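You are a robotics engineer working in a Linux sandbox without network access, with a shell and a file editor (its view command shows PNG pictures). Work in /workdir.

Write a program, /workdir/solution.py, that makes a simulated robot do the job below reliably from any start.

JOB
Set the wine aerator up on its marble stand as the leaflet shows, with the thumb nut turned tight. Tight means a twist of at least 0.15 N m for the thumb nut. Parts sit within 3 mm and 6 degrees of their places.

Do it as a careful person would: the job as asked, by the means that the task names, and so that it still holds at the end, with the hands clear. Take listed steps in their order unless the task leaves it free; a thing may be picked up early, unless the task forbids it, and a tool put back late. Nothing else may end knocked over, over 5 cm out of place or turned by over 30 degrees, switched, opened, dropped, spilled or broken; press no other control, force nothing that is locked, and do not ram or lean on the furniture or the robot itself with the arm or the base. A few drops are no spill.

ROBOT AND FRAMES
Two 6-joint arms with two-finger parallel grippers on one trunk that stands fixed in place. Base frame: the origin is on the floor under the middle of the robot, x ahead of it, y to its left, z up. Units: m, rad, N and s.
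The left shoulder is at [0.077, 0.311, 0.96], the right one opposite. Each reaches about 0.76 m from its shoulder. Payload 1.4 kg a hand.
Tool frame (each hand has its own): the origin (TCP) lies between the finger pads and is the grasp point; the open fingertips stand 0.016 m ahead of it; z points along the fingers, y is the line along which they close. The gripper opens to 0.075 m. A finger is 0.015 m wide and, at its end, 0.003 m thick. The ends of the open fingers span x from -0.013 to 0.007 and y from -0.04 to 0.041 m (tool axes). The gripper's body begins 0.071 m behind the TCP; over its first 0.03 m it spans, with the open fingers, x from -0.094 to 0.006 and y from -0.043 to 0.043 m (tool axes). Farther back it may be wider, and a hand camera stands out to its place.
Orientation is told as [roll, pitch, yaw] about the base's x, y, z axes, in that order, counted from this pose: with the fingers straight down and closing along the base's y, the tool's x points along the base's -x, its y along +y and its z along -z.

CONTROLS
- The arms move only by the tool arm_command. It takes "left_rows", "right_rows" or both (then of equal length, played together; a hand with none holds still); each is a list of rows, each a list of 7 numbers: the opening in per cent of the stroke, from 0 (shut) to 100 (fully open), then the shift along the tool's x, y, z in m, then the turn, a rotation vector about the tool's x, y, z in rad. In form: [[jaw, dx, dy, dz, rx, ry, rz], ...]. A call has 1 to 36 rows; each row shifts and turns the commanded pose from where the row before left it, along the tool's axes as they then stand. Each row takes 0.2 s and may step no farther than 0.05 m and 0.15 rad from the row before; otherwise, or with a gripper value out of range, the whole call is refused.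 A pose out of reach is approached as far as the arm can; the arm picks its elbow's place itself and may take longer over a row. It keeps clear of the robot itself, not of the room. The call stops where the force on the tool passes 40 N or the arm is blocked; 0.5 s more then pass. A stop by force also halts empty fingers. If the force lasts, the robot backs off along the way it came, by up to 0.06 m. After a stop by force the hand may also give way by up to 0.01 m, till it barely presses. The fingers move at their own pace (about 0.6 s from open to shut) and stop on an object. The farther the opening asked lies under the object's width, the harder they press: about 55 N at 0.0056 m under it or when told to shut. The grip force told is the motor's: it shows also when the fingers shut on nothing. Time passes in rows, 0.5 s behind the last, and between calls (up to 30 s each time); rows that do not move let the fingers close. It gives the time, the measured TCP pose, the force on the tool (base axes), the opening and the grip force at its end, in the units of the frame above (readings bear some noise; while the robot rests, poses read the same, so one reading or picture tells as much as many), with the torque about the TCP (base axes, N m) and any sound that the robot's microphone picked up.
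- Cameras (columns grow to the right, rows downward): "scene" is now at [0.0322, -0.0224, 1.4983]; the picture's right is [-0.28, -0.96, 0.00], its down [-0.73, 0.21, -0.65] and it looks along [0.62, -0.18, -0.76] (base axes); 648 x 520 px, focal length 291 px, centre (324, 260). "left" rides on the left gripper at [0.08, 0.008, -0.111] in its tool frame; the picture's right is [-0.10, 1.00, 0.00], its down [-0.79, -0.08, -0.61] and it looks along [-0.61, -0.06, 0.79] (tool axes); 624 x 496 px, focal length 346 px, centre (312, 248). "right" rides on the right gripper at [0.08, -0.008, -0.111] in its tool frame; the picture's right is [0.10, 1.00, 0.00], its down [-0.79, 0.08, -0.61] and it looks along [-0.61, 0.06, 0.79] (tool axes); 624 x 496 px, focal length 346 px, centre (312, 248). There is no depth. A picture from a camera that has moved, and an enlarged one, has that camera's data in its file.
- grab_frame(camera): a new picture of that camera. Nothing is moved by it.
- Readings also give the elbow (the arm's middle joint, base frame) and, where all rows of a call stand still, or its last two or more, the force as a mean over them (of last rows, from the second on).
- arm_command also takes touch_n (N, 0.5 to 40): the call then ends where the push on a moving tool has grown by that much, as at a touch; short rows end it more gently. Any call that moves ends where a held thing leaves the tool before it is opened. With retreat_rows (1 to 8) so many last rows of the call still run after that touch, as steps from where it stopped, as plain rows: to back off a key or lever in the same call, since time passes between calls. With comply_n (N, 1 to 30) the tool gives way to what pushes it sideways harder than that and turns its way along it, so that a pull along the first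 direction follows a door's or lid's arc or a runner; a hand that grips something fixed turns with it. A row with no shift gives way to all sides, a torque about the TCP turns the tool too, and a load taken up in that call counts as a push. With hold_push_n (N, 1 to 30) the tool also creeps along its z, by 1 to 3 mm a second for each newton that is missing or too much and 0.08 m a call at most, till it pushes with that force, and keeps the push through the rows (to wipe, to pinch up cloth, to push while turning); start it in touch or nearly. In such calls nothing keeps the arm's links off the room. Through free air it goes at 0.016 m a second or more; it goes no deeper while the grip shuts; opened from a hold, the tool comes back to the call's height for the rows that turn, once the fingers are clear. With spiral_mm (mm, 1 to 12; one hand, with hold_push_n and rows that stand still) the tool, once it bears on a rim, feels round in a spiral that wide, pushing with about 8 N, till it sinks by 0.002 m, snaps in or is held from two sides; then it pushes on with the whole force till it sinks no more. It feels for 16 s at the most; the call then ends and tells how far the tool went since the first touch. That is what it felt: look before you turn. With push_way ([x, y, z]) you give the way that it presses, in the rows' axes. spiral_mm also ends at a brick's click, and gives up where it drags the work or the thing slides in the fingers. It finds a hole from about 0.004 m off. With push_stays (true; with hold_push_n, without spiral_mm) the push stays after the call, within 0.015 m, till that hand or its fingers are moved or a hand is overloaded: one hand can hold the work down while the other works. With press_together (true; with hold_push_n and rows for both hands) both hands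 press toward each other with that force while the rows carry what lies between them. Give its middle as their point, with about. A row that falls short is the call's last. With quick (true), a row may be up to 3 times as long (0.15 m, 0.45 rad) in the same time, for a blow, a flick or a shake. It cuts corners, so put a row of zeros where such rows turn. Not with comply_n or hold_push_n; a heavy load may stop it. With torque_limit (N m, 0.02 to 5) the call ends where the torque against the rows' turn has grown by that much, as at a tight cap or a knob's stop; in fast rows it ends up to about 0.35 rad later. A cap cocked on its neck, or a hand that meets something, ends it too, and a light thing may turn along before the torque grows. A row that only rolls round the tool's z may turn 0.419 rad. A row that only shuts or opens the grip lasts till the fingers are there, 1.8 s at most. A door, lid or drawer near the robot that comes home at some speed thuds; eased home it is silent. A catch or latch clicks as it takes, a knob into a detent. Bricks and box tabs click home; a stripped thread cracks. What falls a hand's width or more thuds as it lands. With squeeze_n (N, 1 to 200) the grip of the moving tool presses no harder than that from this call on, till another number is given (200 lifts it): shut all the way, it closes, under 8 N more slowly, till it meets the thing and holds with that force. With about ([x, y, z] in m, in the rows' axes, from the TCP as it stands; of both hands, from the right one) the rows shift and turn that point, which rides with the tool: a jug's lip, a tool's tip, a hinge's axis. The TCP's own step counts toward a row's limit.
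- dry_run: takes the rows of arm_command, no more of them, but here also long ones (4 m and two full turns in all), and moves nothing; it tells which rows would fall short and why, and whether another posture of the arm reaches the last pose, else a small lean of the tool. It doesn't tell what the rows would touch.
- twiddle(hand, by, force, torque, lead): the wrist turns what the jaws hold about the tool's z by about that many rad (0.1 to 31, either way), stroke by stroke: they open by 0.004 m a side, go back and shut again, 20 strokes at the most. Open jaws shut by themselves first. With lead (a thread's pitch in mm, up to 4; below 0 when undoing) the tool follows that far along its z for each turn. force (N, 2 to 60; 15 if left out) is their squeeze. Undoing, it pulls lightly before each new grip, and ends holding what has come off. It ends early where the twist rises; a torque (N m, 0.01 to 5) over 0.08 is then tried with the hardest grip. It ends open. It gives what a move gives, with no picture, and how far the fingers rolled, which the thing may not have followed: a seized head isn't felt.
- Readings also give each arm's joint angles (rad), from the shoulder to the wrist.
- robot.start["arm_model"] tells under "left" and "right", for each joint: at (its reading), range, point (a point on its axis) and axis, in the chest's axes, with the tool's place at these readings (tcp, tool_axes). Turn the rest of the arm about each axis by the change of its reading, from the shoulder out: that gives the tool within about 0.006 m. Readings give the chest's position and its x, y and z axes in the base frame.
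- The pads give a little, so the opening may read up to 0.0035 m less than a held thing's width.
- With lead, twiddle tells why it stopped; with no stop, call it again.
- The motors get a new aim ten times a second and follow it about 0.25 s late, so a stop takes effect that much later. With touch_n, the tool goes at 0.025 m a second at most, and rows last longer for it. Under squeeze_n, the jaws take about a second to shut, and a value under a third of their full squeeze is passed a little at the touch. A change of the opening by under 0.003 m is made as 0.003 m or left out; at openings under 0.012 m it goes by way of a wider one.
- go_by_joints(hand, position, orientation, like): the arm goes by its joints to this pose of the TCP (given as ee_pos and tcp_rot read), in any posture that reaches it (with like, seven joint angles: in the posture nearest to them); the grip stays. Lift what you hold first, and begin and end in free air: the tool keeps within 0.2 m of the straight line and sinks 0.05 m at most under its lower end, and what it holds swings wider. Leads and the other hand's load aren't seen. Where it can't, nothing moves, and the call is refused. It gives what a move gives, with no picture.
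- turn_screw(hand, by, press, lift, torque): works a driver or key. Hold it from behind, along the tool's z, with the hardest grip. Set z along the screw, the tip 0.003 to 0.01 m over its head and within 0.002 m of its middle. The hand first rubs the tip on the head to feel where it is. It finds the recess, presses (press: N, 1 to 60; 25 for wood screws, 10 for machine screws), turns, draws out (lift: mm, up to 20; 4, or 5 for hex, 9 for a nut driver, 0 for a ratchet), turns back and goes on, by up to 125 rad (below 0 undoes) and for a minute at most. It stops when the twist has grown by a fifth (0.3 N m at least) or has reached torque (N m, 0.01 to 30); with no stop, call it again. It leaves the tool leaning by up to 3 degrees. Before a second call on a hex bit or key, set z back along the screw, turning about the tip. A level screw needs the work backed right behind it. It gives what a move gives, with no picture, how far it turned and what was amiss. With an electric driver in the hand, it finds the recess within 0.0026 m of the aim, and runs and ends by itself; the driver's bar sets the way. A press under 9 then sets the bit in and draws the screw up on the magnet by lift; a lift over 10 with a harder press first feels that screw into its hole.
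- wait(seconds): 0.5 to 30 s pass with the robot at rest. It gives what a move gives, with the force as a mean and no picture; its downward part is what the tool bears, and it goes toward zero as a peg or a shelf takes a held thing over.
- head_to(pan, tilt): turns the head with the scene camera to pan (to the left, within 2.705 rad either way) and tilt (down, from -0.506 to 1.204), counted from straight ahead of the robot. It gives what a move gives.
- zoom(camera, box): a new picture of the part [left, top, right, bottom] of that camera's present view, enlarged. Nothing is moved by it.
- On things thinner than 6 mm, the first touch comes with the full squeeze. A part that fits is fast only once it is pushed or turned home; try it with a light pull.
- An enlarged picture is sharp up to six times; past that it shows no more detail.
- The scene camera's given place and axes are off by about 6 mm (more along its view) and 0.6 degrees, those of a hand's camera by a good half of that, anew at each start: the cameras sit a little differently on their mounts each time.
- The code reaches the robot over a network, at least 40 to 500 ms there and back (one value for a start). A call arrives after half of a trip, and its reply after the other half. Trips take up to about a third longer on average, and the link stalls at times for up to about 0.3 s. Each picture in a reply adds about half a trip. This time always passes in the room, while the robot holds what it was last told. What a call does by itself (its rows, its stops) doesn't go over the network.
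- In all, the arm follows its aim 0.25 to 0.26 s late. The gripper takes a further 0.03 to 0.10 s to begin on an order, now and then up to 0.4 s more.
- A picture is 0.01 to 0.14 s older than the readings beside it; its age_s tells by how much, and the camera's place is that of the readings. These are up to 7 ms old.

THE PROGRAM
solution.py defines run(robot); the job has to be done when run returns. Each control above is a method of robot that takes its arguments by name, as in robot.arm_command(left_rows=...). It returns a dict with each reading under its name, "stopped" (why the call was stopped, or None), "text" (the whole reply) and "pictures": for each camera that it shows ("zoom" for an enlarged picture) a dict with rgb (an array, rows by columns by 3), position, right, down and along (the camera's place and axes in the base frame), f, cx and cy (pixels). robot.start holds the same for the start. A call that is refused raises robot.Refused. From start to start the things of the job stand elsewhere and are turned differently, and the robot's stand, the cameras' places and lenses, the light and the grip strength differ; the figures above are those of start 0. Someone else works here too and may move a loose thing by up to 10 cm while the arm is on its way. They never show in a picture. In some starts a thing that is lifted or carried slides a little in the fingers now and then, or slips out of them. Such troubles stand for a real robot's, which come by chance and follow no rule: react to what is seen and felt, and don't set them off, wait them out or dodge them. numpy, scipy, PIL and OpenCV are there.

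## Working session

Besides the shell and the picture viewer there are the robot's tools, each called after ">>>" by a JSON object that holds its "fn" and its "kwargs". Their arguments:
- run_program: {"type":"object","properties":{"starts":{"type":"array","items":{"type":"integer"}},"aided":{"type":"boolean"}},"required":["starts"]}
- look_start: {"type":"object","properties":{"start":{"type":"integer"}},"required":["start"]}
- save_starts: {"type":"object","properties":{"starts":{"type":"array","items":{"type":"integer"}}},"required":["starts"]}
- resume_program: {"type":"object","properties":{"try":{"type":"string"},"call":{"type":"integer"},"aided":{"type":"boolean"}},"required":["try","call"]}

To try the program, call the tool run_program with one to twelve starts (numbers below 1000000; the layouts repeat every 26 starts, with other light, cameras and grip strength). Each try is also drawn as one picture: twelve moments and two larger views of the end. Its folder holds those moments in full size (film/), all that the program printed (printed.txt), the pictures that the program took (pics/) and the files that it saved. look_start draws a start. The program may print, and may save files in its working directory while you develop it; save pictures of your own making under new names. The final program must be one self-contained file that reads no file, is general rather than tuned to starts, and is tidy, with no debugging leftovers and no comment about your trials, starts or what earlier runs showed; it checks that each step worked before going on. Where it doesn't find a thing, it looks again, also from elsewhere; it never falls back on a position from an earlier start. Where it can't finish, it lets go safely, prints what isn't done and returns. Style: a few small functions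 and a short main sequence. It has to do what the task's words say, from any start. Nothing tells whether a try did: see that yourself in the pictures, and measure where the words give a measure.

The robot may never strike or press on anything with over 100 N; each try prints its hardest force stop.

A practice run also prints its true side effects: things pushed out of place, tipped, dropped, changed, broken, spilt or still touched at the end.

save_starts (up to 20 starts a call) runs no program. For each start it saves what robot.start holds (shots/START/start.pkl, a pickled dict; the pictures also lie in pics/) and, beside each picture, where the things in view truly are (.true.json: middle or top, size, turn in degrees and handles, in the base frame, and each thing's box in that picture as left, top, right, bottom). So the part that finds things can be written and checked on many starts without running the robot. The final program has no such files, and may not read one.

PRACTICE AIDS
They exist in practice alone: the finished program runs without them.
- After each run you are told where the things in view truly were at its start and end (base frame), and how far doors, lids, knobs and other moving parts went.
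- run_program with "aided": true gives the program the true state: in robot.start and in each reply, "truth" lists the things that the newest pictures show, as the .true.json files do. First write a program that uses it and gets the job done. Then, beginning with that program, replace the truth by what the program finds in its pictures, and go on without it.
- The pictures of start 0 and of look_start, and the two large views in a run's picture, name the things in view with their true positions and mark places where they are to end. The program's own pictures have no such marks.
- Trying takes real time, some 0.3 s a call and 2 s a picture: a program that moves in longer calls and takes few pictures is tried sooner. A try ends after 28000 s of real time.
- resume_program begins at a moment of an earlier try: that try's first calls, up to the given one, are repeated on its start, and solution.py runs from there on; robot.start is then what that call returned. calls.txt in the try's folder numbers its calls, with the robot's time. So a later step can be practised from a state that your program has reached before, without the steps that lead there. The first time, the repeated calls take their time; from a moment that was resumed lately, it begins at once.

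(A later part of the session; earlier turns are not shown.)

```bash
cd /workdir && cat geo.py parts.py
```

```text
from contextlib import suppress
from functools import partial

import cv2
import numpy as np
from scipy.spatial.transform import Rotation

inv, norm = np.linalg.inv, np.linalg.norm
UP = np.array([0., 0., 1.])
RNG = np.random.default_rng(0)


def unit(v):
    return v / (norm(v, axis=-1, keepdims=True) + 1e-12)


def turn(v):
    """Rotation matrices from rotation vectors, one or many."""
    K, angle = np.cross(np.eye(3), np.asarray(v, float)[..., None, :]), norm(v, axis=-1)[..., None, None]
    return np.eye(3) + np.sinc(angle / np.pi) * K + np.sinc(angle / 2 / np.pi) ** 2 / 2 * K @ K


def rotvec(R):
    return Rotation.from_matrix(R[..., :3, :3]).as_rotvec()


def frame(p=(0, 0, 0), R=np.eye(3)):
    """Pose matrices from positions and rotations, one or many."""
    T = np.zeros(np.broadcast_shapes(np.shape(p)[:-1], np.shape(R)[:-2]) + (4, 4))
    T[..., :3, :3], T[..., :3, 3], T[..., 3, 3] = R, p, 1
    return T


def carry(T, points):
    """Points moved by one pose, or by each of many."""
    shift = T[..., :3, 3] if np.ndim(points) == 1 else T[..., None, :3, 3]
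    return np.asarray(points, float) @ T[..., :3, :3].swapaxes(-1, -2) + shift


def about(point, v):
    """The motion that turns by the rotation vector v about a point."""
    R = turn(v)
    return frame(point - R @ point, R)


def spin(angles):
    return frame(R=turn(np.multiply.outer(angles, UP)))


def offset(A, B):
    """The shift and the turn, in the base's axes, that lead from pose A to pose B."""
    return np.r_[B[:3, 3] - A[:3, 3], rotvec(B @ inv(A))]


def moved(T, v):
    return frame(T[:3, 3] + v[:3], turn(v[3:]) @ T[:3, :3])


def heading(T, axis=0):
    return np.arctan2(T[1, axis], T[0, axis])


# ---------------------------------------------------------------- shapes

ANY, BRASS, RED, STEEL = range(4)


def sweep(profile, colour=ANY, x=0., half=(0, 0), sides=64):
    """Vertex grid of a (radius, height) profile, in mm, swept round a point or a rectangle."""
    a = (np.arange(sides) + .5) * 2 * np.pi / sides
    out = np.c_[np.cos(a), np.sin(a)]
    r, z = np.array(profile, float).T
    xy = (np.sign(out) * half + [x, 0])[:, None] + out[:, None] * r[:, None] / np.cos(np.pi / sides)
    wide = np.maximum(r[:-1], r[1:])
    blocks = [(x, *(np.add(half, w) if sides == 4 else half), w * (sides > 4), low, high)
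              for w, low, high in zip(wide, z, z[1:]) if high > low]
    return np.dstack([xy, np.tile(z, (sides, 1))]) / 1000, colour, np.reshape(blocks, (-1, 6)) / 1000


class Shape:
    """Faces of some vertex grids, and points along their edges with the two faces' normals."""

    def __init__(self, *grids):
        quads, normals, edges = [], [], []
        for g, (V, colour, _) in enumerate(grids):
            W = np.roll(V, -1, 0)
            q = np.stack([V[:, :-1], W[:, :-1], W[:, 1:], V[:, 1:]], 2)
            n = unit(np.cross(q[:, :, 2] - q[:, :, 0], q[:, :, 3] - q[:, :, 1]))
            quads.append(q.reshape(-1, 4, 3))
            normals.append(n.reshape(-1, 3))
            tag = lambda A, o: np.stack(np.broadcast_arrays(colour, g * 100 + o + np.arange(A.shape[1])[None] + 0 * A[..., 0], 0), -1)
            edges.append(np.stack([V[:, :-1], V[:, 1:], np.roll(n, 1, 0), n, tag(n, 50)], 2))
            if np.allclose(V[:, 0], V[:, -1]):
                V, W, n = V[:, :-1], W[:, :-1], np.concatenate([n[:, -1:], n], 1)
            else:
                up = np.broadcast_to(UP, n[:, :1].shape)
                n = np.concatenate([-up, n, up], 1)
                for j, way in ((0, -1), (-1, 1)):
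                    hub = np.broadcast_to(V[:, j].mean(0), V[:, j].shape)
                    quads.append(np.stack([hub, V[:, j], W[:, j], (W[:, j] + hub) / 2], 1)[:, ::way])
                    normals.append(way * up[:, 0])
            edges.append(np.stack([V, W, n[:, :-1], n[:, 1:], tag(V, 0)], 2))
        self.quads, self.normals = np.concatenate(quads), np.concatenate(normals)
        E = np.concatenate([e.reshape(-1, 5, 3) for e in edges])
        count = np.ceil(norm(E[:, 1] - E[:, 0], axis=1) / 0.0015).astype(int)
        along = np.concatenate([(np.arange(n) + .5) / n for n in count])
        start, end, self.n1, self.n2, tags = np.repeat(E, count, 0).swapaxes(0, 1)
        self.points, self.tangents = start + along[:, None] * (end - start), unit(end - start)
        self.colour, self.label = tags[:, 0].astype(int), tags[:, 1].astype(int)
        self.crease = (self.n1 * self.n2).sum(1) < 0.9
        self.blocks = np.concatenate([blocks for *_, blocks in grids])
        self.hull = np.concatenate([V[::1 + len(V) // 9].reshape(-1, 3) for V, *_ in grids])
        self.middle = (self.points.min(0) + self.points.max(0)) / 2
        self.span = norm(np.ptp(self.points, axis=0))

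    def distance(self, points):
        """How far points lie outside the blocks that enclose the shape."""
        x, y, z = np.moveaxis(points, -1, 0).astype(np.float32, order='C')
        least = np.inf
        for middle, half_x, half_y, radius, low, high in self.blocks.tolist():
            flat = np.sqrt((abs(x - middle) - half_x).clip(0) ** 2 + (abs(y) - half_y).clip(0) ** 2) - radius
            least = np.minimum(least, flat.clip(0) ** 2 + np.maximum(low - z, z - high).clip(0) ** 2)
        return np.sqrt(least)


class Play:
    """An unknown small motion about a pivot, with the shifts and turns that are to be expected."""

    def __init__(self, pivot, shift=1., twist=1., axes=np.eye(3)):
        self.pivot, self.x, self.scale = np.array(pivot, float), np.zeros(6), np.zeros((6, 6))
        self.scale[:3, :3], self.scale[3:, 3:] = axes * shift, axes * twist
        self.doubt = np.eye(6)

    def motion(self):
        v = self.scale @ self.x
        return frame(v[:3]) @ about(self.pivot, v[3:])

    def flow(self, points):
        """How each point moves with each of the six unknowns."""
        arm = points - self.pivot - self.scale[:3] @ self.x
        return self.scale[:3] + np.cross(self.scale[3:].T, arm[:, None]).swapaxes(1, 2)


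class Body:
    """A shape at a guessed pose, moved by some plays."""

    def __init__(self, shape, guess, *plays):
        self.shape, self.guess, self.plays = shape, guess, list(plays)

    @property
    def pose(self):
        T = self.guess
        for play in self.plays[::-1]:
            T = play.motion() @ T
        return T


def camera_pose(picture):
    axes = Rotation.from_matrix(np.c_[picture['right'], picture['down'], picture['along']])
    return frame(picture['position'], axes.as_matrix())


class View(Body):
    """A picture with its camera."""

    def __init__(self, picture, guess, *plays):
        super().__init__(None, guess, *plays)
        self.rgb = picture['rgb']
        self.image = cv2.GaussianBlur(self.rgb.astype(np.float32), (0, 0), 0.9)
        self.f, self.centre = picture['f'], np.array([picture['cx'], picture['cy']]) - .5
        self.size, self.maps = np.array(self.image.shape[1::-1]), None

    def project(self, points):
        local = carry(inv(self.pose), points)
        return self.centre + self.f * local[..., :2] / np.maximum(local[..., 2:], 1e-3)

    def colours(self):
        """For each colour, the pixels at which an edge of it may lie."""
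        r, g, b = np.moveaxis(self.image + 4, 2, 0)
        brass, red = (cv2.dilate(mask.astype(np.uint8), np.ones((5, 5))) > 0
                      for mask in ((r > 1.45 * b) & (g > 1.2 * b) & (r > g), (r > 1.5 * g) & (b > .95 * g)))
        return [r > 0, brass, red, ~brass]

    def distances(self):
        """For each colour and each of 12 directions, every pixel's distance from such an edge."""
        if self.maps is None:
            light = cv2.blur(self.image.mean(2), (7, 7))[..., None] + 25
            dx, dy = (cv2.Sobel(self.image, -1, *d) / light for d in ((1, 0), (0, 1)))
            edge = cv2.Canny((dx * 1000).astype(np.int16), (dy * 1000).astype(np.int16), 80, 160, L2gradient=True) > 0
            xx, yy, xy = (cv2.GaussianBlur(v.sum(2), (0, 0), 1.2) for v in (dx * dx, dy * dy, dx * dy))
            way = np.arctan2(2 * xy, xx - yy) * 6 / np.pi
            masks = [edge & mask for mask in self.colours()]
            fits = [np.abs((way - k + 6) % 12 - 6) < 1.0 for k in range(12)]
            self.maps = np.array([[cv2.distanceTransform((~(m & f)).astype(np.uint8), cv2.DIST_L2, 3).clip(0, 60) * 4
                                   for f in fits] for m in masks]).astype(np.uint8)
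        return self.maps


def hidden(view, points, bodies):
    """Which points lie behind a face of the bodies."""
    to_camera = inv(view.pose)
    points = carry(to_camera, points)
    u, out = (points[:, :2] / points[:, 2:]).astype(np.float32), np.zeros(len(points), bool)
    for body in bodies:
        T = to_camera @ body.pose
        q, n = carry(T, body.shape.quads), body.shape.normals @ T[:3, :3].T
        keep = ((q[:, 0] * n).sum(1) < 0) & (q[:, :, 2].min(1) > 0.01)
        if not keep.any():
            continue
        q, n = q[keep], n[keep]
        w = (q[..., :2] / q[..., 2:]).astype(np.float32)
        low, high = w.min(1), w.max(1)
        near = np.flatnonzero(((u >= low.min(0)) & (u <= high.max(0))).all(1) & ~out)
        x, y = u[near, :1], u[near, 1:]
        i, j = np.nonzero((x >= low[:, 0]) & (x <= high[:, 0]) & (y >= low[:, 1]) & (y <= high[:, 1]))
        i = near[i]
        side, to = np.roll(w, -1, 1)[j] - w[j], u[i, None] - w[j]
        inside = (side[..., 0] * to[..., 1] - side[..., 1] * to[..., 0] <= 1e-12).all(1)
        out[i[inside & (((points[i] - q[j, 0]) * n[j]).sum(1) < -5e-5)]] = True
    return out


class Outline:
    """The edge points of a body that a view should show, their pixels and the normals there."""

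    def __init__(self, view, body, scene, most=500, framed=True):
        shape, T = body.shape, body.pose
        sight = carry(inv(T), view.pose[:3, 3]) - shape.points
        a, b = (sight * shape.n1).sum(1) > 0, (sight * shape.n2).sum(1) > 0
        k = np.flatnonzero((a != b) | (a & shape.crease))
        points = carry(T, shape.points[k])
        u, depth = view.project(points), carry(inv(view.pose), points)[:, 2]
        seen = np.flatnonzero((depth > 0.03) & ((u > 4) & (u < view.size - 5) | (not framed)).all(1))
        seen = seen[::1 + len(seen) // (2 * most)]
        covered = hidden(view, points[seen], {body, *scene})
        seen, self.bare = seen[~covered], 1 - covered.sum() / (len(covered) + 1)
        self.view, self.body, self.index = view, body, k[seen]
        self.points, self.u, self.depth = points[seen], u[seen], depth[seen]
        self.colour, self.weight = shape.colour[self.index], np.where((a != b)[self.index], 1, .5)
        along = unit(view.project(self.points + 1e-4 * shape.tangents[self.index] @ T[:3, :3].T) - self.u)
        self.normal = np.c_[-along[:, 1], along[:, 0]]

    def gain(self):
        """Pixels per metre that a point moves along the base's axes."""
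        R, ray = self.view.pose[:3, :3], (self.u - self.view.centre) / self.view.f
        return (R.T[:2] - ray[:, :, None] * R.T[2]) * (self.view.f / self.depth)[:, None, None]

    def flow(self, play):
        sign = (play in self.body.plays) - (play in self.view.plays)
        return sign * self.gain() @ play.flow(self.points)

    def score(self, u, tolerance):
        """How well the outline, drawn at each of many sets of pixels, meets edges of its colours and directions."""
        x, y = ((u[..., k] + .5).astype(np.int32).clip(0, self.view.size[k] - 1) for k in (0, 1))
        way = np.round(np.arctan2(self.normal[:, 1], self.normal[:, 0]) * 12 / np.pi).astype(int) % 12
        near = np.clip(1 - (np.arange(256) / 4 / tolerance) ** 2, 0, 1).astype(np.float32)
        return near[self.view.distances()[self.colour, way, y, x]] @ self.weight

    def edges(self, reach):
        """Offsets and strengths of the picture's edges along each normal."""
        steps = np.arange(-reach - 2, reach + 3)
        along = np.c_[self.normal[:, 1], -self.normal[:, 0]]
        line = self.u[:, None] + self.normal[:, None] * steps[:, None]
        profile = np.mean([cv2.remap(self.view.image, (line + t * along[:, None]).astype(np.float32), None,
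                                     cv2.INTER_LINEAR, borderMode=cv2.BORDER_REPLICATE) for t in (-3, -1, 1, 3)], 0)
        slope = norm(profile[:, 2:] - profile[:, :-2], axis=2)
        before, peak, after = slope[:, :-2], slope[:, 1:-1], slope[:, 2:]
        place = steps[2:-2] + (after - before) / 2 / np.maximum(2 * peak - before - after, 1e-6)
        contrast = peak / (profile[:, 2:-2].mean(2) + 25)
        strength = np.clip((contrast - 0.03) / 0.15, 0, 1) * (peak >= before) * (peak > after)
        return np.where(strength > 0, place, 99), strength


def outlines(views, bodies, others=(), most=500):
    found = [Outline(view, body, [*bodies, *others], most) for view in views for body in bodies]
    return [o for o in found if len(o.u) > 5]


def search(views, bodies, play, others=(), tries=2000):
    """Sets one play to where the bodies' outlines fall best on the pictures' edges."""
    found = outlines(views, bodies, others, 150)
    if not found:
        return
    flows = [o.flow(play).astype(np.float32) for o in found]
    across = np.concatenate([np.einsum('ni,nij->nj', o.normal, f) for o, f in zip(found, flows)])
    spread = across.T @ across / len(across)
    trials = RNG.normal(size=(tries, 6)) - play.x
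    trials[0] = 0
    for tolerance in np.geomspace(max(np.sqrt(np.trace(spread)) / 3, 4), 2.5, 7):
        score = -0.002 * len(across) * ((trials + play.x) ** 2).sum(1)
        for o, flow in zip(found, flows):
            shifts = trials.astype(np.float32) @ flow.reshape(-1, 6).T
            score += o.score(o.u.astype(np.float32) + shifts.reshape(len(trials), -1, 2), tolerance)
        best = trials[np.argsort(-score)[:60]]
        jitter = np.linalg.cholesky(inv(spread * 12 / tolerance ** 2 + 3 * np.eye(6)))
        trials = np.r_[best, np.repeat(best, 20, 0) + RNG.normal(size=(1200, 6)) @ jitter.T]
    play.x += best[0]


def refine(views, bodies, others=(), widths=(4, 2, 1.2)):
    """Fits all plays together to the nearest edges; gives the outlines, each with the points that meet an edge."""
    plays = list(dict.fromkeys(p for item in [*views, *bodies] for p in item.plays))
    for width in widths:
        found = outlines(views, bodies, others)
        if not found:
            return []
        J = np.concatenate([np.hstack([np.einsum('ni,nij->nj', o.normal, o.flow(p)) for p in plays]) for o in found])
        place, strength = map(np.concatenate, zip(*[o.edges(int(3 * width)) for o in found]))
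        trust = np.concatenate([0.3 * o.weight ** 2 for o in found])
        x, step, rows = np.concatenate([p.x for p in plays]), np.zeros(J.shape[1]), np.arange(len(J))
        for scale in np.linspace(1, .6, 6) * width:
            miss = place - (J @ step)[:, None]
            weight = strength / (1 + (miss / scale) ** 2) ** 2
            pick = weight.argmax(1)
            w = weight[rows, pick] * trust / max(1, scale) ** 2
            doubt = inv((J.T * w) @ J + np.eye(len(x)))
            step = doubt @ (J.T @ (w * place[rows, pick]) - x)
        for play, k in zip(plays, range(0, len(x), 6)):
            play.x, play.doubt = play.x + step[k:k + 6], doubt[k:k + 6, k:k + 6]
    met = ((np.abs(miss) < 1.5) * np.minimum(3 * strength, 1)).max(1)
    for o, hits in zip(found, np.split(met, np.cumsum([len(o.u) for o in found]))):
        o.hits = hits
    return found


def share(found):
    """The share of the outlines that the pictures show."""
    return sum(o.hits @ o.weight ** 2 for o in found) / (5 + sum(o.weight @ o.weight for o in found))
from geo import *

BOARD = Shape(sweep([(0, -9), (0, 0)], half=(250, 100), sides=4))
HOLDER = Shape(sweep([(23, 0), (23, 63), (19, 63), (19, 3)]))
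STAND = Shape(sweep([(20, 0), (20, 18.5), (18.5, 20)], half=(60, 32), sides=32),
              sweep([(16, 20), (9, 28), (9, 182), (13, 187), (13, 190)], BRASS, -50),
              sweep([(6, 190), (6, 206.9), (4, 209.6)], BRASS, -50, sides=4),
              sweep([(3.85, 209.6), (3.85, 220), (2.85, 221)], ANY, -50, sides=32),
              sweep([(33.5, 20), (33.5, 25), (30.75, 25), (29.25, 23.5), (29.25, 20), (33.5, 20)], BRASS, 25))
CUP = Shape(sweep([(27, 0), (28.5, 2), (28.5, 18), (25.5, 18), (25.5, 10), (24.5, 7.4), (22.5, 5.2), (20, 4)], STEEL))
RING_ARM = Shape(sweep([(13, 0), (13, 20), (6.25, 20), (6.25, 0), (13, 0)], BRASS, sides=4),
                 sweep([(8, 0), (8, 8)], BRASS, 30.5, (9.5, 0), 4),
                 sweep([(28, 0), (28, 8), (19.7, 8), (18.2, 6.5), (18.2, 0), (28, 0)], BRASS, 75))
NUT = Shape(sweep([(9, 0), (9, 4), (14, 4), (14, 16), (11, 18)], BRASS))
AERATOR = Shape(sweep([(5.2, 0), (5.2, 18), (17.5, 45), (17.5, 60), (26, 60), (26, 100), (23, 100), (23, 65)]),
                sweep([(26, 62), (26.3, 62), (26.3, 88), (26, 88), (26, 62)], RED))
SIEVE = Shape(sweep([(20.2, 0), (22.2, 2), (22.2, 14), (26.5, 14), (26.5, 24), (19, 24), (19, 3)], STEEL))

# Sections of a finger: z, least x, and the inner and outer y from its pad, in mm.
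FINGER = np.array([(-63, -92, 3, 25), (-55, -78, 3.4, 25), (-37, -52, 2.4, 18), (-19, -35.7, 1.3, 10.3),
                   (-3, -21.3, .3, 5.9), (12, -7.8, 0, 3.4), (15, -4.4, 0, 2.7)]) / 1000
FINGER_EDGE = 0.0062


def finger_grid(side):
    z, back, inner, outer = FINGER.T
    front = np.full_like(z, FINGER_EDGE)
    corners = [(front, inner), (front, outer), (back, outer), (back, inner)]
    return np.array([np.c_[x, side * y, z] for x, y in corners[::side]]), ANY, np.zeros((0, 6))


FINGERS = {side: Shape(finger_grid(side)) for side in (1, -1)}
PALM = Shape(sweep([(45, -100), (45, -60)], ANY, -44, (6, 40), 4))
FINGER_POINTS = np.array([(x, y, z) for z, back, *ys in FINGER for y in ys
                          for x in np.linspace(back, FINGER_EDGE, 2 + int(-back / 0.02))])
# Balls round the gripper's body, the wrist and the camera: x, y, z and radius.
BALLS = np.array([(x, y, -86, 23) for x in (-79, -44, -9) for y in (-28, 0, 28)]
                 + [(-44, y, -115, 45) for y in (-15, 15)] + [(-44, 0, -166, 55)]
                 + [(25, 0, -120, 20), (55, 0, -120, 20), (87, 0, -120, 24)]) / 1000
```

```bash
cd /workdir && cat arms.py seeing.py
```

```text
from parts import *

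JOINTS = [0, 1, 3, 4, 5, 6]
WORK = np.array([0.5, 0, 0.85])


def pointing(yaw, tilt):
    """The tool's rotation with the fingers tilted from straight down toward a compass direction."""
    return turn(np.multiply.outer(yaw, UP)) @ turn(np.multiply.outer(tilt, (0, -1, 0))) @ np.diag([-1., 1, -1])


def angle(axis, a, b):
    """The turn about an axis that leads from direction a to direction b."""
    return np.arctan2(np.cross(a, b) @ axis, (a * b).sum(-1) - (a @ axis) * (b @ axis))


class Arm:
    """An arm's kinematics, for one posture or many: a swivel, three parallel hinges and a two-joint wrist."""

    def __init__(self, start, side):
        model = start['arm_model'][side]
        chest = frame(start['chest position'], np.transpose(start['chest axes']))
        self.zero, self.limits = np.array(model['at'])[JOINTS], np.array(model['range'])[JOINTS].T
        self.points = carry(chest, model['point'])[JOINTS]
        self.axes = unit(np.array(model['axis'])[JOINTS] @ chest[:3, :3].T)
        self.tool = chest @ frame(model['tcp'], Rotation.from_matrix(np.transpose(model['tool_axes'])).as_matrix())
        self.wrist = self.points[5] + self.axes[5] * ((self.points[4] - self.points[5]) @ self.axes[5])

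    def links(self, q):
        motions = [np.eye(4)]
        for point, axis, change in zip(self.points, self.axes, np.moveaxis(q - self.zero, -1, 0)):
            motions.append(motions[-1] @ about(point, np.multiply.outer(change, axis)))
        return motions[1:]

    def pose(self, q):
        return self.links(q)[-1] @ self.tool

    def jacobian(self, q):
        links = self.links(q)
        axes = np.array([T[:3, :3] @ axis for T, axis in zip(links, self.axes)])
        levers = self.pose(q)[:3, 3] - [carry(T, point) for T, point in zip(links, self.points)]
        return np.c_[np.cross(axes, levers), axes].T

    def solve(self, T):
        """The joint angles for tool poses; a pose that is too far off gets a straight elbow."""
        (swivel, hinge, _, _, nod, roll), (foot, shoulder, elbow, carpus, _, _) = self.axes, self.points
        turned = lambda axis, by: turn(np.multiply.outer(by, axis))
        M = T @ inv(self.tool)
        d1 = angle(swivel, self.wrist - foot, carry(M, self.wrist) - foot)
        M = about(foot, np.multiply.outer(-d1, swivel)) @ M
        way, level = M[..., :3, :3] @ roll, np.cross(hinge, nod)
        level *= np.sign(level @ roll)
        d5 = angle(nod, roll, level) + np.arcsin(np.clip(way @ np.cross(nod, level), -1, 1))
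        pitch = angle(hinge, turned(nod, d5) @ roll, way)
        d6 = angle(roll, nod, inv(turned(hinge, pitch) @ turned(nod, d5)) @ M[..., :3, :3] @ nod)
        reach = carry(M, self.wrist) + turned(hinge, pitch) @ (carpus - self.wrist) - shoulder
        upper, fore = elbow - shoulder, carpus - elbow
        bend = ((reach ** 2).sum(-1) - upper @ upper - fore @ fore) / (2 * norm(upper) * norm(fore))
        d3 = np.arccos(np.clip(bend, -1, 1)) - angle(hinge, upper, fore)
        d2 = angle(hinge, upper + turned(hinge, d3) @ fore, reach)
        q = self.zero + np.stack([d1, d2, d3, pitch - d2 - d3, d5, d6], -1)
        middle = self.limits.mean(0)
        return middle + (q - middle + np.pi) % (2 * np.pi) - np.pi

    def slack(self, q):
        """How far the postures keep from the joints' limits and from a straight elbow."""
        return np.minimum(q - self.limits[0] - [0, 0, .5, 0, 0, 0], self.limits[1] - q).min(-1)


class Mishap(Exception):
    """A step did not go as planned."""


class Thing:
    """A shape at a pose, which may ride on another thing or on a hand."""

    ROCKS = False

    def __init__(self, name, shape, parent=None, local=None):
        self.name, self.shape, self.parent, self.local = name, shape, parent, local

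    @property
    def pose(self):
        return self.local if self.parent is None else self.parent.pose @ self.local

    @property
    def middle(self):
        return carry(self.pose, self.shape.middle)

    @property
    def hull(self):
        return carry(self.pose, self.shape.hull)

    def put(self, pose, parent=None):
        self.parent, self.local = parent, pose if parent is None else inv(parent.pose) @ pose

    def distance(self, points):
        return self.shape.distance(carry(inv(self.pose), points))

    def play(self, shift, twist):
        """How it may have moved by about so much, as far as what it rests on allows."""
        return Play(self.middle, (shift, shift, 0), (0, 0, twist))

    def attitudes(self):
        """The ways in which it may rest."""
        return [np.eye(4)]


class Hand:
    """An arm and its gripper, moved in true poses: a Kalman filter learns how these differ from the readings."""

    ZOOM = 3
    # The expected errors of the six joints and of the arm's place and attitude, and how they drift with travel.
    ERRORS = np.repeat([0.035, 0.008, 0.012], [6, 3, 3])
    DRIFT = np.repeat([0.004, 0.0005, 0.001], [6, 3, 3])

    def __init__(self, robot, side):
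        self.robot, self.side, self.arm = robot, side, Arm(robot.start, side)
        self.errors, self.doubt = np.zeros(12), np.diag(self.ERRORS ** 2)
        self.jaw, self.load, self.calibrated = 100., None, False
        self.read(robot.start)
        self.lens = robot.start['pictures'][side]
        self.told_mount = self.mount = inv(self.reading) @ camera_pose(self.lens)
        self.looked_from = self.q

    def read(self, reply):
        rotation = Rotation.from_euler('xyz', reply[self.side + '_tcp_rot']).as_matrix() @ pointing(0, 0)
        self.reading, self.gap = frame(reply[self.side + '_ee_pos'], rotation), reply[self.side + '_finger_gap']

    @property
    def footing(self):
        return frame(self.errors[6:9]) @ about(WORK, self.errors[9:])

    @property
    def q(self):
        return self.arm.solve(self.reading) + self.errors[:6]

    @property
    def pose(self):
        return self.footing @ self.arm.pose(self.q)

    @property
    def gripper(self):
        return [Thing('gripper', shape, self, frame((0, side * self.gap / 2, 0))) for side, shape in (*FINGERS.items(), (0, PALM))]

    def joints(self, poses):
        return self.arm.solve(inv(self.footing) @ poses)

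    def sway(self):
        """The play that the tool's true pose has now."""
        travel, self.looked_from = min(norm(self.q - self.looked_from), 2), self.q
        self.doubt = self.doubt + np.diag(self.DRIFT ** 2) * (travel + 0.02)
        play = Play(self.pose[:3, 3])
        H = np.c_[self.arm.jacobian(self.q), np.eye(6)]
        H[:3, 9:] = np.cross(np.eye(3), play.pivot - WORK).T
        play.scale = np.linalg.cholesky(H @ self.doubt @ H.T)
        self.gain = self.doubt @ H.T @ inv(play.scale).T
        return play

    def learn(self, play):
        self.errors = self.errors + self.gain @ play.x
        self.doubt = self.doubt - self.gain @ (np.eye(6) - play.doubt) @ self.gain.T

    def balls(self, q, gap, loaded=False):
        """Middles and radii of balls that enclose the arm, in each of many postures."""
        links = [self.footing @ T for T in self.arm.links(q)]
        elbow, carpus = (carry(links[k], self.arm.points[k]) for k in (2, 3))
        forearm = elbow[..., None, :] + np.linspace(0, 1, 5)[:, None] * (carpus - elbow)[..., None, :]
        finger = FINGER_POINTS + [0, gap / 2, 0]
        load = carry(self.load.local, self.load.shape.hull) if loaded and self.load else np.zeros((0, 3))
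        points = np.r_[finger, finger * [1, -1, 1], load]
        middles = np.concatenate([forearm, carry(links[-1] @ self.arm.tool, np.r_[BALLS[:, :3], points])], -2)
        return middles, np.r_[[0.055] * 5, BALLS[:, 3], np.zeros(len(points))]

    def clearances(self, q, gap, obstacles, loaded=False):
        """How far the arm keeps from each obstacle (first axis) in each posture."""
        middles, radii = self.balls(q, gap, loaded)
        return np.array([(thing.distance(middles) - radii).min(-1) for thing in obstacles])

    def distance(self, points):
        middles, radii = self.balls(self.q, self.gap)
        count = 5 + len(BALLS)
        middles, radii = np.r_[middles[:count], [self.pose[:3, 3]]], np.r_[radii[:count], self.gap / 2 + 0.01]
        squares = (points ** 2).sum(-1, keepdims=True) - 2 * points @ middles.T + (middles ** 2).sum(-1)
        return (np.sqrt(squares.clip(0)) - radii).min(-1)

    def command(self, moves, **options):
        """Plays rows of shifts and turns; returns why they were stopped, if so."""
        for k in range(0, len(moves), 36):
            rows = [[self.jaw, *map(float, move)] for move in moves[k:k + 36]]
            try:
                reply = self.robot.arm_command(**{self.side + '_rows': rows}, **options)
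            except self.robot.Refused as refusal:
                raise Mishap(refusal)
            self.read(reply)
            if reply['stopped']:
                return reply['stopped']

    def follow(self, postures, step, **options):
        """Goes through the postures in rows of about the step's length."""
        q = np.r_[[self.q], postures] - self.errors[:6]
        T = self.arm.pose(q)
        moves = inv(T[:-1]) @ T[1:]
        effort = np.r_[0, np.maximum(norm(moves[:, :3, 3], axis=1), norm(rotvec(moves), axis=1) / 4).cumsum()]
        marks = np.linspace(0, effort[-1], 2 + int(effort[-1] / step))
        T = self.arm.pose(np.transpose([np.interp(marks, effort, joint) for joint in q.T]))
        moves = inv(T[:-1]) @ T[1:]
        return self.command(np.c_[moves[:, :3, 3], rotvec(moves)], **options)

    def slide(self, goal, step=0.012, within=0.003, tries=2):
        """Goes in a straight line, and makes up for what the soft joints leave undone."""
        for attempt in range(tries):
            left = offset(self.pose, goal)
            if norm(left[:3]) < within and norm(left[3:]) < 10 * within:
                break
            postures = self.joints(np.array([moved(self.pose, left * t) for t in np.linspace(.1, 1, 10)]))
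            if self.arm.slack(postures[-1]) < -0.03:
                raise Mishap('a pose is out of reach')
            if why := self.follow(postures, step):
                raise Mishap(why)

    def wiggle(self, shift):
        """Shifts the tool in small level circles, which lets a caught part slip into its seat."""
        t = np.linspace(0, 1, 40)[:, None]
        circles = 0.002 * (6 * np.minimum(t, 1 - t)).clip(0, 1) * spin(5 * np.pi * t[:, 0])[:, :3, 0]
        if why := self.follow(self.joints(frame(circles + t * shift) @ self.pose), 0.002):
            raise Mishap(why)

    def travel(self, goal, obstacles):
        """Goes to a pose along a curve in joint space that is bent away from the obstacles."""
        start, end, t = self.q, self.joints(goal), np.linspace(0, 1, 30)[:, None]
        bends, spread = np.zeros((1, 2, 1, 6)), 0.6
        for attempt in range(8):
            q = start + t * (end - start) + 3 * t * (1 - t) * ((1 - t) * bends[:, 0] + t * bends[:, 1])
            gaps, slack = self.clearances(q, self.gap, obstacles, True).min(0), self.arm.slack(q)
            wanted = np.minimum(0.03, np.minimum(gaps[0, 0] + .1 * t, gaps[0, -1] + .1 * (1 - t))[:, 0])
            cost = ((wanted - gaps).clip(0).sum(1) * 50 + (min(.05, *slack[0, [0, -1]]) - slack).clip(0).sum(1) * 20
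                    + norm(np.diff(q, axis=1), axis=2).sum(1) / 5)
            best = np.argsort(cost)[:5]
            if (gaps[best[0]] >= wanted - 0.003).all() and (attempt == 0 or attempt > 2):
                break
            bends = np.r_[bends[best[:1]], bends[RNG.choice(best, 60)] + RNG.normal(size=(60, 2, 1, 6)) * spread]
            spread *= 0.7
        if (gaps[best[0]] < wanted / 3).any() and gaps[best[0]].min() < min(gaps[0, [0, -1]]):
            raise Mishap('there is no free way')
        if why := self.follow(q[best[0]], 0.03):
            raise Mishap(why)

    def open_to(self, gap):
        """Sets the opening that the fingers take with the next move."""
        self.jaw = float(np.clip(gap / 0.075, 0, 1) * 100)

    def grip(self, gap, **options):
        self.open_to(gap)
        self.command(np.zeros((1, 6)), **options)

    @property
    def rest(self):
        """A pose beside the trunk, out of the head's view of the work."""
        foot = self.arm.points[0]
        return frame(foot + [0.14, np.sign(foot[1]) * 0.12, 0.1], pointing(np.sign(foot[1]) * 0.4, 0))
from arms import *


class Head:
    """The scene camera; the first fits settle how it sits on its mount."""

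    ZOOM, side = 6, 'scene'

    def __init__(self, robot):
        self.robot, self.mount, self.unsure = robot, np.eye(4), 1

    def aim(self, pan, tilt):
        self.robot.head_to(pan=pan, tilt=tilt)
        self.lens = self.robot.grab_frame(camera='scene')['pictures']['scene']
        self.pose = camera_pose(self.lens)

    def sway(self):
        return Play(self.pose[:3, 3], 0.006 * self.unsure, 0.01 * self.unsure)

    def learn(self, play):
        self.mount = inv(self.pose) @ play.motion() @ self.pose @ self.mount


def shoot(eye, points=None, margin=0.):
    """A view from a camera, enlarged round the points if there are any."""
    if points is None:
        picture = eye.robot.grab_frame(camera=eye.side)['pictures'][eye.side]
    else:
        lens = View(eye.lens, eye.pose @ eye.mount)
        u = lens.project((points[:, None] + margin * np.r_[np.eye(3), -np.eye(3)]).reshape(-1, 3)).clip(0, lens.size)
        half = lens.size / 2 * max((np.ptp(u, axis=0) / lens.size).max(), 1 / eye.ZOOM)
        middle = np.clip((u.min(0) + u.max(0)) / 2, half, lens.size - half)
        picture = eye.robot.zoom(camera=eye.side, box=np.r_[middle - half, middle + half].tolist())['pictures']['zoom']
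    if isinstance(eye, Hand):
        eye.reading = camera_pose(picture) @ inv(eye.told_mount)
    return View(picture, eye.pose @ eye.mount)


class Look:
    """A picture, and the poses of the camera and of the things that fit it best."""

    STILL = (0.0005, 0.005)

    def __init__(self, cell, eye, view, doubts):
        self.eye, self.view, self.doubts, self.sway = eye, view, doubts, eye.sway()
        view.plays, self.bodies, plays = [self.sway], {}, {eye: [self.sway]}
        for thing in cell.seen:
            plays[thing] = [*plays.get(thing.parent, []), thing.play(*doubts.get(thing, self.STILL))]
            self.bodies[thing] = Body(thing.shape, thing.pose, *plays[thing])
        self.grippers = {hand: [Body(piece.shape, piece.pose, *plays.get(hand, [])) for piece in hand.gripper]
                         for hand in cell.hands}
        self.scene = [*self.bodies.values(), *sum(self.grippers.values(), [])]

    def family(self, thing):
        """The bodies of a thing and of all that rides on it."""
        return [body for body in self.bodies.values() if self.bodies[thing].plays[-1] in body.plays]

    def seek(self):
        """Searches for the camera's own pose by all that it sees, then for each thing that is in doubt."""
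        if self.sway.scale.any():
            search([self.view], list(self.bodies.values()), self.sway, self.scene)
        for thing, body in self.bodies.items():
            if thing in self.doubts:
                search([self.view], self.family(thing), body.plays[-1], self.scene)

    def fit(self, *more):
        """Fits everything together; gives the things in doubt that the picture does not show."""
        self.found = refine([self.view], [*self.bodies.values(), *more], self.scene)
        return [thing for thing in self.doubts if share([o for o in self.found if o.body in self.family(thing)]) < 0.5]

    def accept(self):
        self.eye.learn(self.sway)
        for thing, body in self.bodies.items():
            if thing in self.doubts:
                thing.put(body.pose, thing.parent)


def examine(cell, eye, doubts, points=None):
    """Measures things, each with its expected shift and turn, and looks more widely if one is not there."""
    points = np.concatenate([thing.hull for thing in doubts]) if points is None else points
    for scale in (1, 3):
        wider = {thing: np.multiply(doubt, scale) for thing, doubt in doubts.items()}
        look = Look(cell, eye, shoot(eye, points, 0.004 + 10 * max(shift for shift, _ in wider.values())), wider)
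        look.seek()
        if not (missed := look.fit()):
            return look.accept()
    raise Mishap(f'the {missed[0].name} is not where it was')


def likelihood(pose):
    """Things mostly stand upright."""
    return 1 - min(0.12, 0.4 * norm(pose[:2, 2]))


def sightings(view, shape, attitudes, spot, half):
    """Scores and poses at which a shape, slid about a spot in each attitude, fits the picture best."""
    step = np.clip(shape.span * 0.03, 0.002, 0.006)
    slides = np.mgrid[-half[0]:half[0]:step, -half[1]:half[1]:step, :1].reshape(3, -1).T @ spot[:3, :3].T
    shifts = (slides @ view.pose[:3, :3]).astype(np.float32)
    tolerance, found = 1.2 * step * view.f / norm((inv(view.pose) @ spot)[:3, 3]), []
    for attitude in attitudes:
        o = Outline(view, Body(shape, spot @ attitude), (), 50, False)
        points = carry(inv(view.pose), o.points).astype(np.float32) + shifts[:, None]
        score = o.score(view.centre.astype(np.float32) + view.f * points[..., :2] / points[..., 2:], tolerance)
        for _ in range(3):
            k = score.argmax()
            found.append((score[k] / (o.weight.sum() + 1e-6) * likelihood(attitude), view, frame(slides[k]) @ spot @ attitude))
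            score[norm(slides - slides[k], axis=1) < 0.025] = 0
    return found


def best_fit(thing, found, others, count=5):
    """Fits the most promising sightings; gives the best share of edges, less if mostly hidden, and its pose."""
    tried, best = [], (0, None)
    for _, view, pose in sorted(found, key=lambda item: -item[0]):
        if any(norm(offset(pose, old) * np.repeat([100, 4], 3)) < 1 for old in tried):
            continue
        tried.append(pose)
        play = Play(carry(pose, thing.shape.middle), (.003, .003, .002 * thing.ROCKS), (.15 * thing.ROCKS, .15 * thing.ROCKS, .06))
        body = Body(thing.shape, pose, play)
        search([view], [body], play, others, 1000)
        if outline := refine([view], [body], others):
            seen = share(outline) * min(1, outline[0].bare / 0.35) * likelihood(body.pose)
            best = max(best, (seen, body.pose), key=lambda item: item[0])
        if len(tried) == count or best[0] > 0.85:
            break
    return best


def study(cell, hand, part):
    """Finds how a part lies that may lean far or have slid in the fingers, by fitting it from many sides."""
    view, play, found = shoot(hand, part.hull, 0.02), part.play(0.004, 0.35), []
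    for play.x in (np.zeros(6), *RNG.normal(size=(40, 6))):
        found.append((0, view, part.spun(play.motion() @ part.pose)))
    seen, pose = best_fit(part, found, [*(thing for thing in cell.seen if thing is not part), *hand.gripper], 20)
    note('study', part.name, seen, pose)  # dev
    if seen < 0.55:
        raise Mishap(f'the {part.name} is not where it was')
    part.put(pose, part.parent)


def note(*a): pass  # dev
```

```bash
cd /workdir && cat cell.py
```

```text
from seeing import *

TABLE_HEIGHT = 0.77
PAD, FINGERTIP = np.array([-0.002, 0, 0.006]), np.array([FINGER_EDGE, 0, 0.016])
YAWS, TILTS = np.radians(np.arange(0, 360, 15)), np.radians([15, 25, 33, 40, 47])
ALL_ROUND = spin(np.radians(np.arange(0, 360, 8)))


def lifted(pose, height):
    return frame(np.multiply.outer(height, UP)) @ pose


def backed(pose, length=0.055):
    return pose @ frame(np.multiply.outer(-length, UP))


def grasps(yaws, tilts, lows):
    """Tool poses with the pads on the z axis and the fingertips at low heights, by yaw and by kind."""
    yaw, tilt, low = (grid.reshape(len(yaws), -1) for grid in np.meshgrid(yaws, tilts, lows, indexing='ij'))
    R = pointing(yaw, tilt)
    return frame(np.dstack([-(R @ PAD)[..., :2], low - (R @ FINGERTIP)[..., 2]]), R)


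class Part(Thing):
    """A part with its place on a base, the heights at which it halts over and in its seat, and its grips (mm and N)."""

    ROCKS = True

    def __init__(self, name, shape, base, place, over, inside, width, lows, squeeze=30):
        super().__init__(name, shape)
        self.base, self.place = base, frame(np.divide(place, 1000))
        self.over, self.inside = np.divide(over, 1000), np.divide(inside, 1000)
        self.width, self.opening, self.squeeze = width / 1000, min(width + 22, 75) / 1000, squeeze
        self.round, self.rise, self.thread = shape is not RING_ARM, max(self.over[0] + 0.011, 0.03), self.inside[-1]
        self.grasps = grasps(YAWS if self.round else YAWS[::6], TILTS, np.divide(lows, 1000))

    @property
    def home(self):
        return self.base.pose @ self.place

    @property
    def mounted(self):
        return self.parent is self.base

    def play(self, shift, twist):
        if isinstance(self.parent, Hand):
            tool = self.parent.pose
            return Play(tool[:3, 3], shift * np.array([1, .5, 1]), twist * np.array([.3, 1, .3]), tool[:3, :3])
        if self.mounted:
            return Play(self.pose[:3, 3], shift * np.array([.3, .3, 1]), twist)
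        return Play(self.middle, shift, twist)

    def attitudes(self):
        middle = self.shape.middle
        if not self.round:
            return ALL_ROUND @ frame(middle * [-1, -1, 0])
        return [np.eye(4), *about(middle, 0.45 * spin(YAWS[::4])[:, :3, 0])]

    def spun(self, pose):
        """A pose, turned about the part's axis to come nearest to its present one if it is round."""
        return pose @ spin(angle(UP, np.eye(3)[0], (inv(pose) @ self.pose)[:3, 0])) if self.round else pose


def block(name, x, y, z, parent=None, turned=np.eye(4)):
    """A box to keep out of, by its bounds in mm."""
    shape = Shape(sweep([(0, 0), (0, 1)], half=(1, 1), sides=4))
    shape.blocks = np.array([[0, np.ptp(x) / 2, np.ptp(y) / 2, 0, *z]]) / 1000
    return Thing(name, shape, parent, turned @ frame((np.mean(x) / 1000, np.mean(y) / 1000, 0)))


class Cell:
    """The robot's head and hands, and all that is known of the things on the table."""

    def __init__(self, robot):
        self.head, self.hands = Head(robot), [Hand(robot, side) for side in ('left', 'right')]
        self.board, self.stand, self.holder = Thing('board', BOARD), Thing('stand', STAND), Thing('holder', HOLDER)
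        self.cup = Part('drip cup', CUP, self.stand, (25, 0, 20), [9], [0], 57, [7.5])
        self.ring_arm = Part('ring arm', RING_ARM, self.stand, (-50, 0, 190), [35, 23], [13, 0], 26, [3.5, 10.5], 50)
        self.nut = Part('thumb nut', NUT, self.stand, (-50, 0, 210), [15], [7], 28, [4, 7])
        self.aerator = Part('aerator', AERATOR, self.ring_arm, (75, 0, -52), [64, 24], [11, 0], 52.6, [66])
        self.sieve = Part('sieve', SIEVE, self.aerator, (0, 0, 86), [18], [8, 0], 53, [15.5])
        self.parts = [self.cup, self.ring_arm, self.nut, self.aerator, self.sieve]
        self.threaded = self.tight = False
        self.room = [block('table', (-900, 900), (-900, 900), (-500, -9), self.board),
                     block('leaflet', (-900, 900), (0, 900), (-100, 600), self.board,
                           frame((0, 0.105, -0.009), turn((-0.62, 0, 0)))),
                     block('trunk', (-300, 160), (-220, 220), (0, 900))]

    @property
    def seen(self):
        return [thing for thing in (self.board, self.stand, self.holder, *self.parts) if thing.local is not None]

    def other(self, hand):
        return self.hands[hand is self.hands[0]]

    def obstacles(self, hand, *but):
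        return [thing for thing in (*self.seen, *self.room, self.other(hand))
                if thing is not hand.load and thing not in but]


# ---------------------------------------------------------------- finding things

def waiting_pose(cell, hand):
    """Where a hand is out of the head's view of the work: beside the trunk, or with a load over the board's end."""
    if not hand.load:
        return hand.rest
    ends = cell.board.pose @ frame([(x, 0, 0.12) for x in (-0.27, 0.27)])
    poses = ends[np.argmin(norm(ends[:, :3, 3] - hand.rest[:3, 3], axis=1))] @ spin(YAWS) @ inv(hand.load.local)
    q = hand.joints(poses)
    room = hand.clearances(q, hand.gap, cell.obstacles(hand), True).min(0).clip(None, 0.03)
    return poses[np.argmax(100 * room + 10 * hand.arm.slack(q).clip(None, 0.3) - abs(q[:, 4] - np.pi / 2))]


def park(cell):
    for hand in cell.hands:
        if norm(offset(hand.pose, goal := waiting_pose(cell, hand))) > 0.1:
            unknown = [block('work', (380, 900), (-900, 900), (0, 1050)), cell.other(hand)]
            hand.travel(goal, unknown if cell.board.local is None else cell.obstacles(hand))


def region(spot, half, height):
    return carry(spot, [(x * half[0], y * half[1], z) for x in (-1, 1) for y in (-1, 1) for z in (0, height)])


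def find_stand(cell):
    spot = frame((0.47, 0, TABLE_HEIGHT))
    view = shoot(cell.head, region(spot, (.25, .35), .03))
    seen, pose = best_fit(cell.stand, sightings(view, STAND, ALL_ROUND, spot, (.22, .3)), [])
    note('found stand', seen, pose)  # dev
    if seen < 0.5:
        raise Mishap('the stand is not to be seen')
    cell.stand.put(pose)
    examine(cell, cell.head, {cell.stand: (0.003, 0.03)})


def survey(cell):
    """Finds the stand and the board under it, and sets the head's camera by them."""
    cell.head.aim(0., 0.95)
    find_stand(cell)
    spot, yaws = frame(cell.stand.pose[:3, 3]), spin(np.radians(np.arange(-180, 0, 2)))
    view = shoot(cell.head, region(spot, (.25, .3), 0))
    seen, pose = best_fit(cell.board, sightings(view, BOARD, yaws, spot, (.15, .15)), [cell.stand])
    note('found board', seen, pose)  # dev
    if seen < 0.5:
        raise Mishap('the board is not to be seen')
    cell.board.put(pose)
    examine(cell, cell.head, {cell.board: (0.003, 0.01), cell.stand: (0.003, 0.02)})
    cell.head.unsure = 0


def find_things(cell, things):
    """Searches the board and the table round it, in four enlarged pictures."""
    spots = [cell.board.pose @ frame((x, -0.03, 0)) for x in (-.285, -.095, .095, .285)]
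    views = [shoot(cell.head, region(spot, (.135, .16), .04)) for spot in spots]
    for thing in sorted(things, key=lambda thing: -thing.shape.span):
        found = [f for view, spot in zip(views, spots) for f in sightings(view, thing.shape, thing.attitudes(), spot, (.1, .15))]
        others = [other for other in cell.seen if other is not thing]
        middles = carry(np.array([pose for *_, pose in found]), thing.shape.middle)
        free = np.min([other.distance(middles) for other in others if other is not cell.board], 0) > 0.002
        seen, pose = best_fit(thing, [f for f, fine in zip(found, free) if fine], others)
        note('found', thing.name, seen, pose)  # dev
        if seen > 0.57:
            thing.put(pose)


def check_seat(part):
    """Makes sure that a part, as just measured, sits in its place; gives the height at which it stands over it."""
    off = offset(part.spun(part.home), part.pose)
    note('  seat', part.name, off)  # dev
    if norm(off[:2]) > 0.0025 or off[2] > part.thread + 0.0025 or norm(off[3:]) > 0.09:
        part.put(part.pose)
        raise Mishap(f'the {part.name} does not sit in its place')
    height = np.clip(off[2], 0, 1.3 * part.thread)
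    part.local = lifted(part.place, height) if part.round else frame(part.place[:3, 3], part.local[:3, :3])
    return height


def still_there(cell, thing):
    try:
        examine(cell, cell.head, {thing: (0.003, 0.03)})
        if thing in cell.parts and thing.mounted:
            check_seat(thing)
    except Mishap:
        return False
    return True


def take_stock(cell):
    """Checks from the head where everything is, and searches for what has gone."""
    park(cell)
    if cell.board.local is None:
        survey(cell)
    if not still_there(cell, cell.stand):
        find_stand(cell)
    if not any(hand.load for hand in cell.hands):
        last = [part for part in cell.parts if part.mounted][-1:]
        loose = [part for part in cell.parts if not part.mounted or part in last and not (part is cell.nut and cell.threaded)]
        if gone := [thing for thing in (cell.holder, *loose) if thing.local is None or not still_there(cell, thing)]:
            find_things(cell, gone)


def calibrate(cell, hand):
    """Shows the stand to a hand's camera, to learn how the arm and the camera differ from what they tell."""
    poses = frame(cell.stand.pose[:3, 3] + 0.19 * UP, pointing(YAWS, np.radians(30)))
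    poses[:, :2, 3] -= 0.17 * unit(poses[:, :2, 2])
    q = hand.joints(poses)
    room = hand.clearances(q, hand.gap, cell.obstacles(hand)).min(0).clip(None, 0.05)
    for k in np.argsort(-room * 20 - hand.arm.slack(q).clip(None, 0.2) * 5 + abs(q[:, 4] - np.pi / 2))[:3]:
        hand.travel(poses[k], cell.obstacles(hand))
        view = shoot(hand)
        look = Look(cell, hand, view, {cell.stand: Look.STILL})
        look.seek()
        look.fit()
        mount, fingers = Play(view.guess[:3, 3], (.0015, .0015, .004), .004, view.guess[:3, :3]), look.grippers[hand][:2]
        view.plays.append(mount)
        search([view], fingers, mount, look.scene)
        if not look.fit(*fingers):
            hand.mount, hand.calibrated = inv(hand.pose) @ mount.motion() @ view.guess, True
            return look.accept()
    raise Mishap('the hand camera does not see the stand')
```

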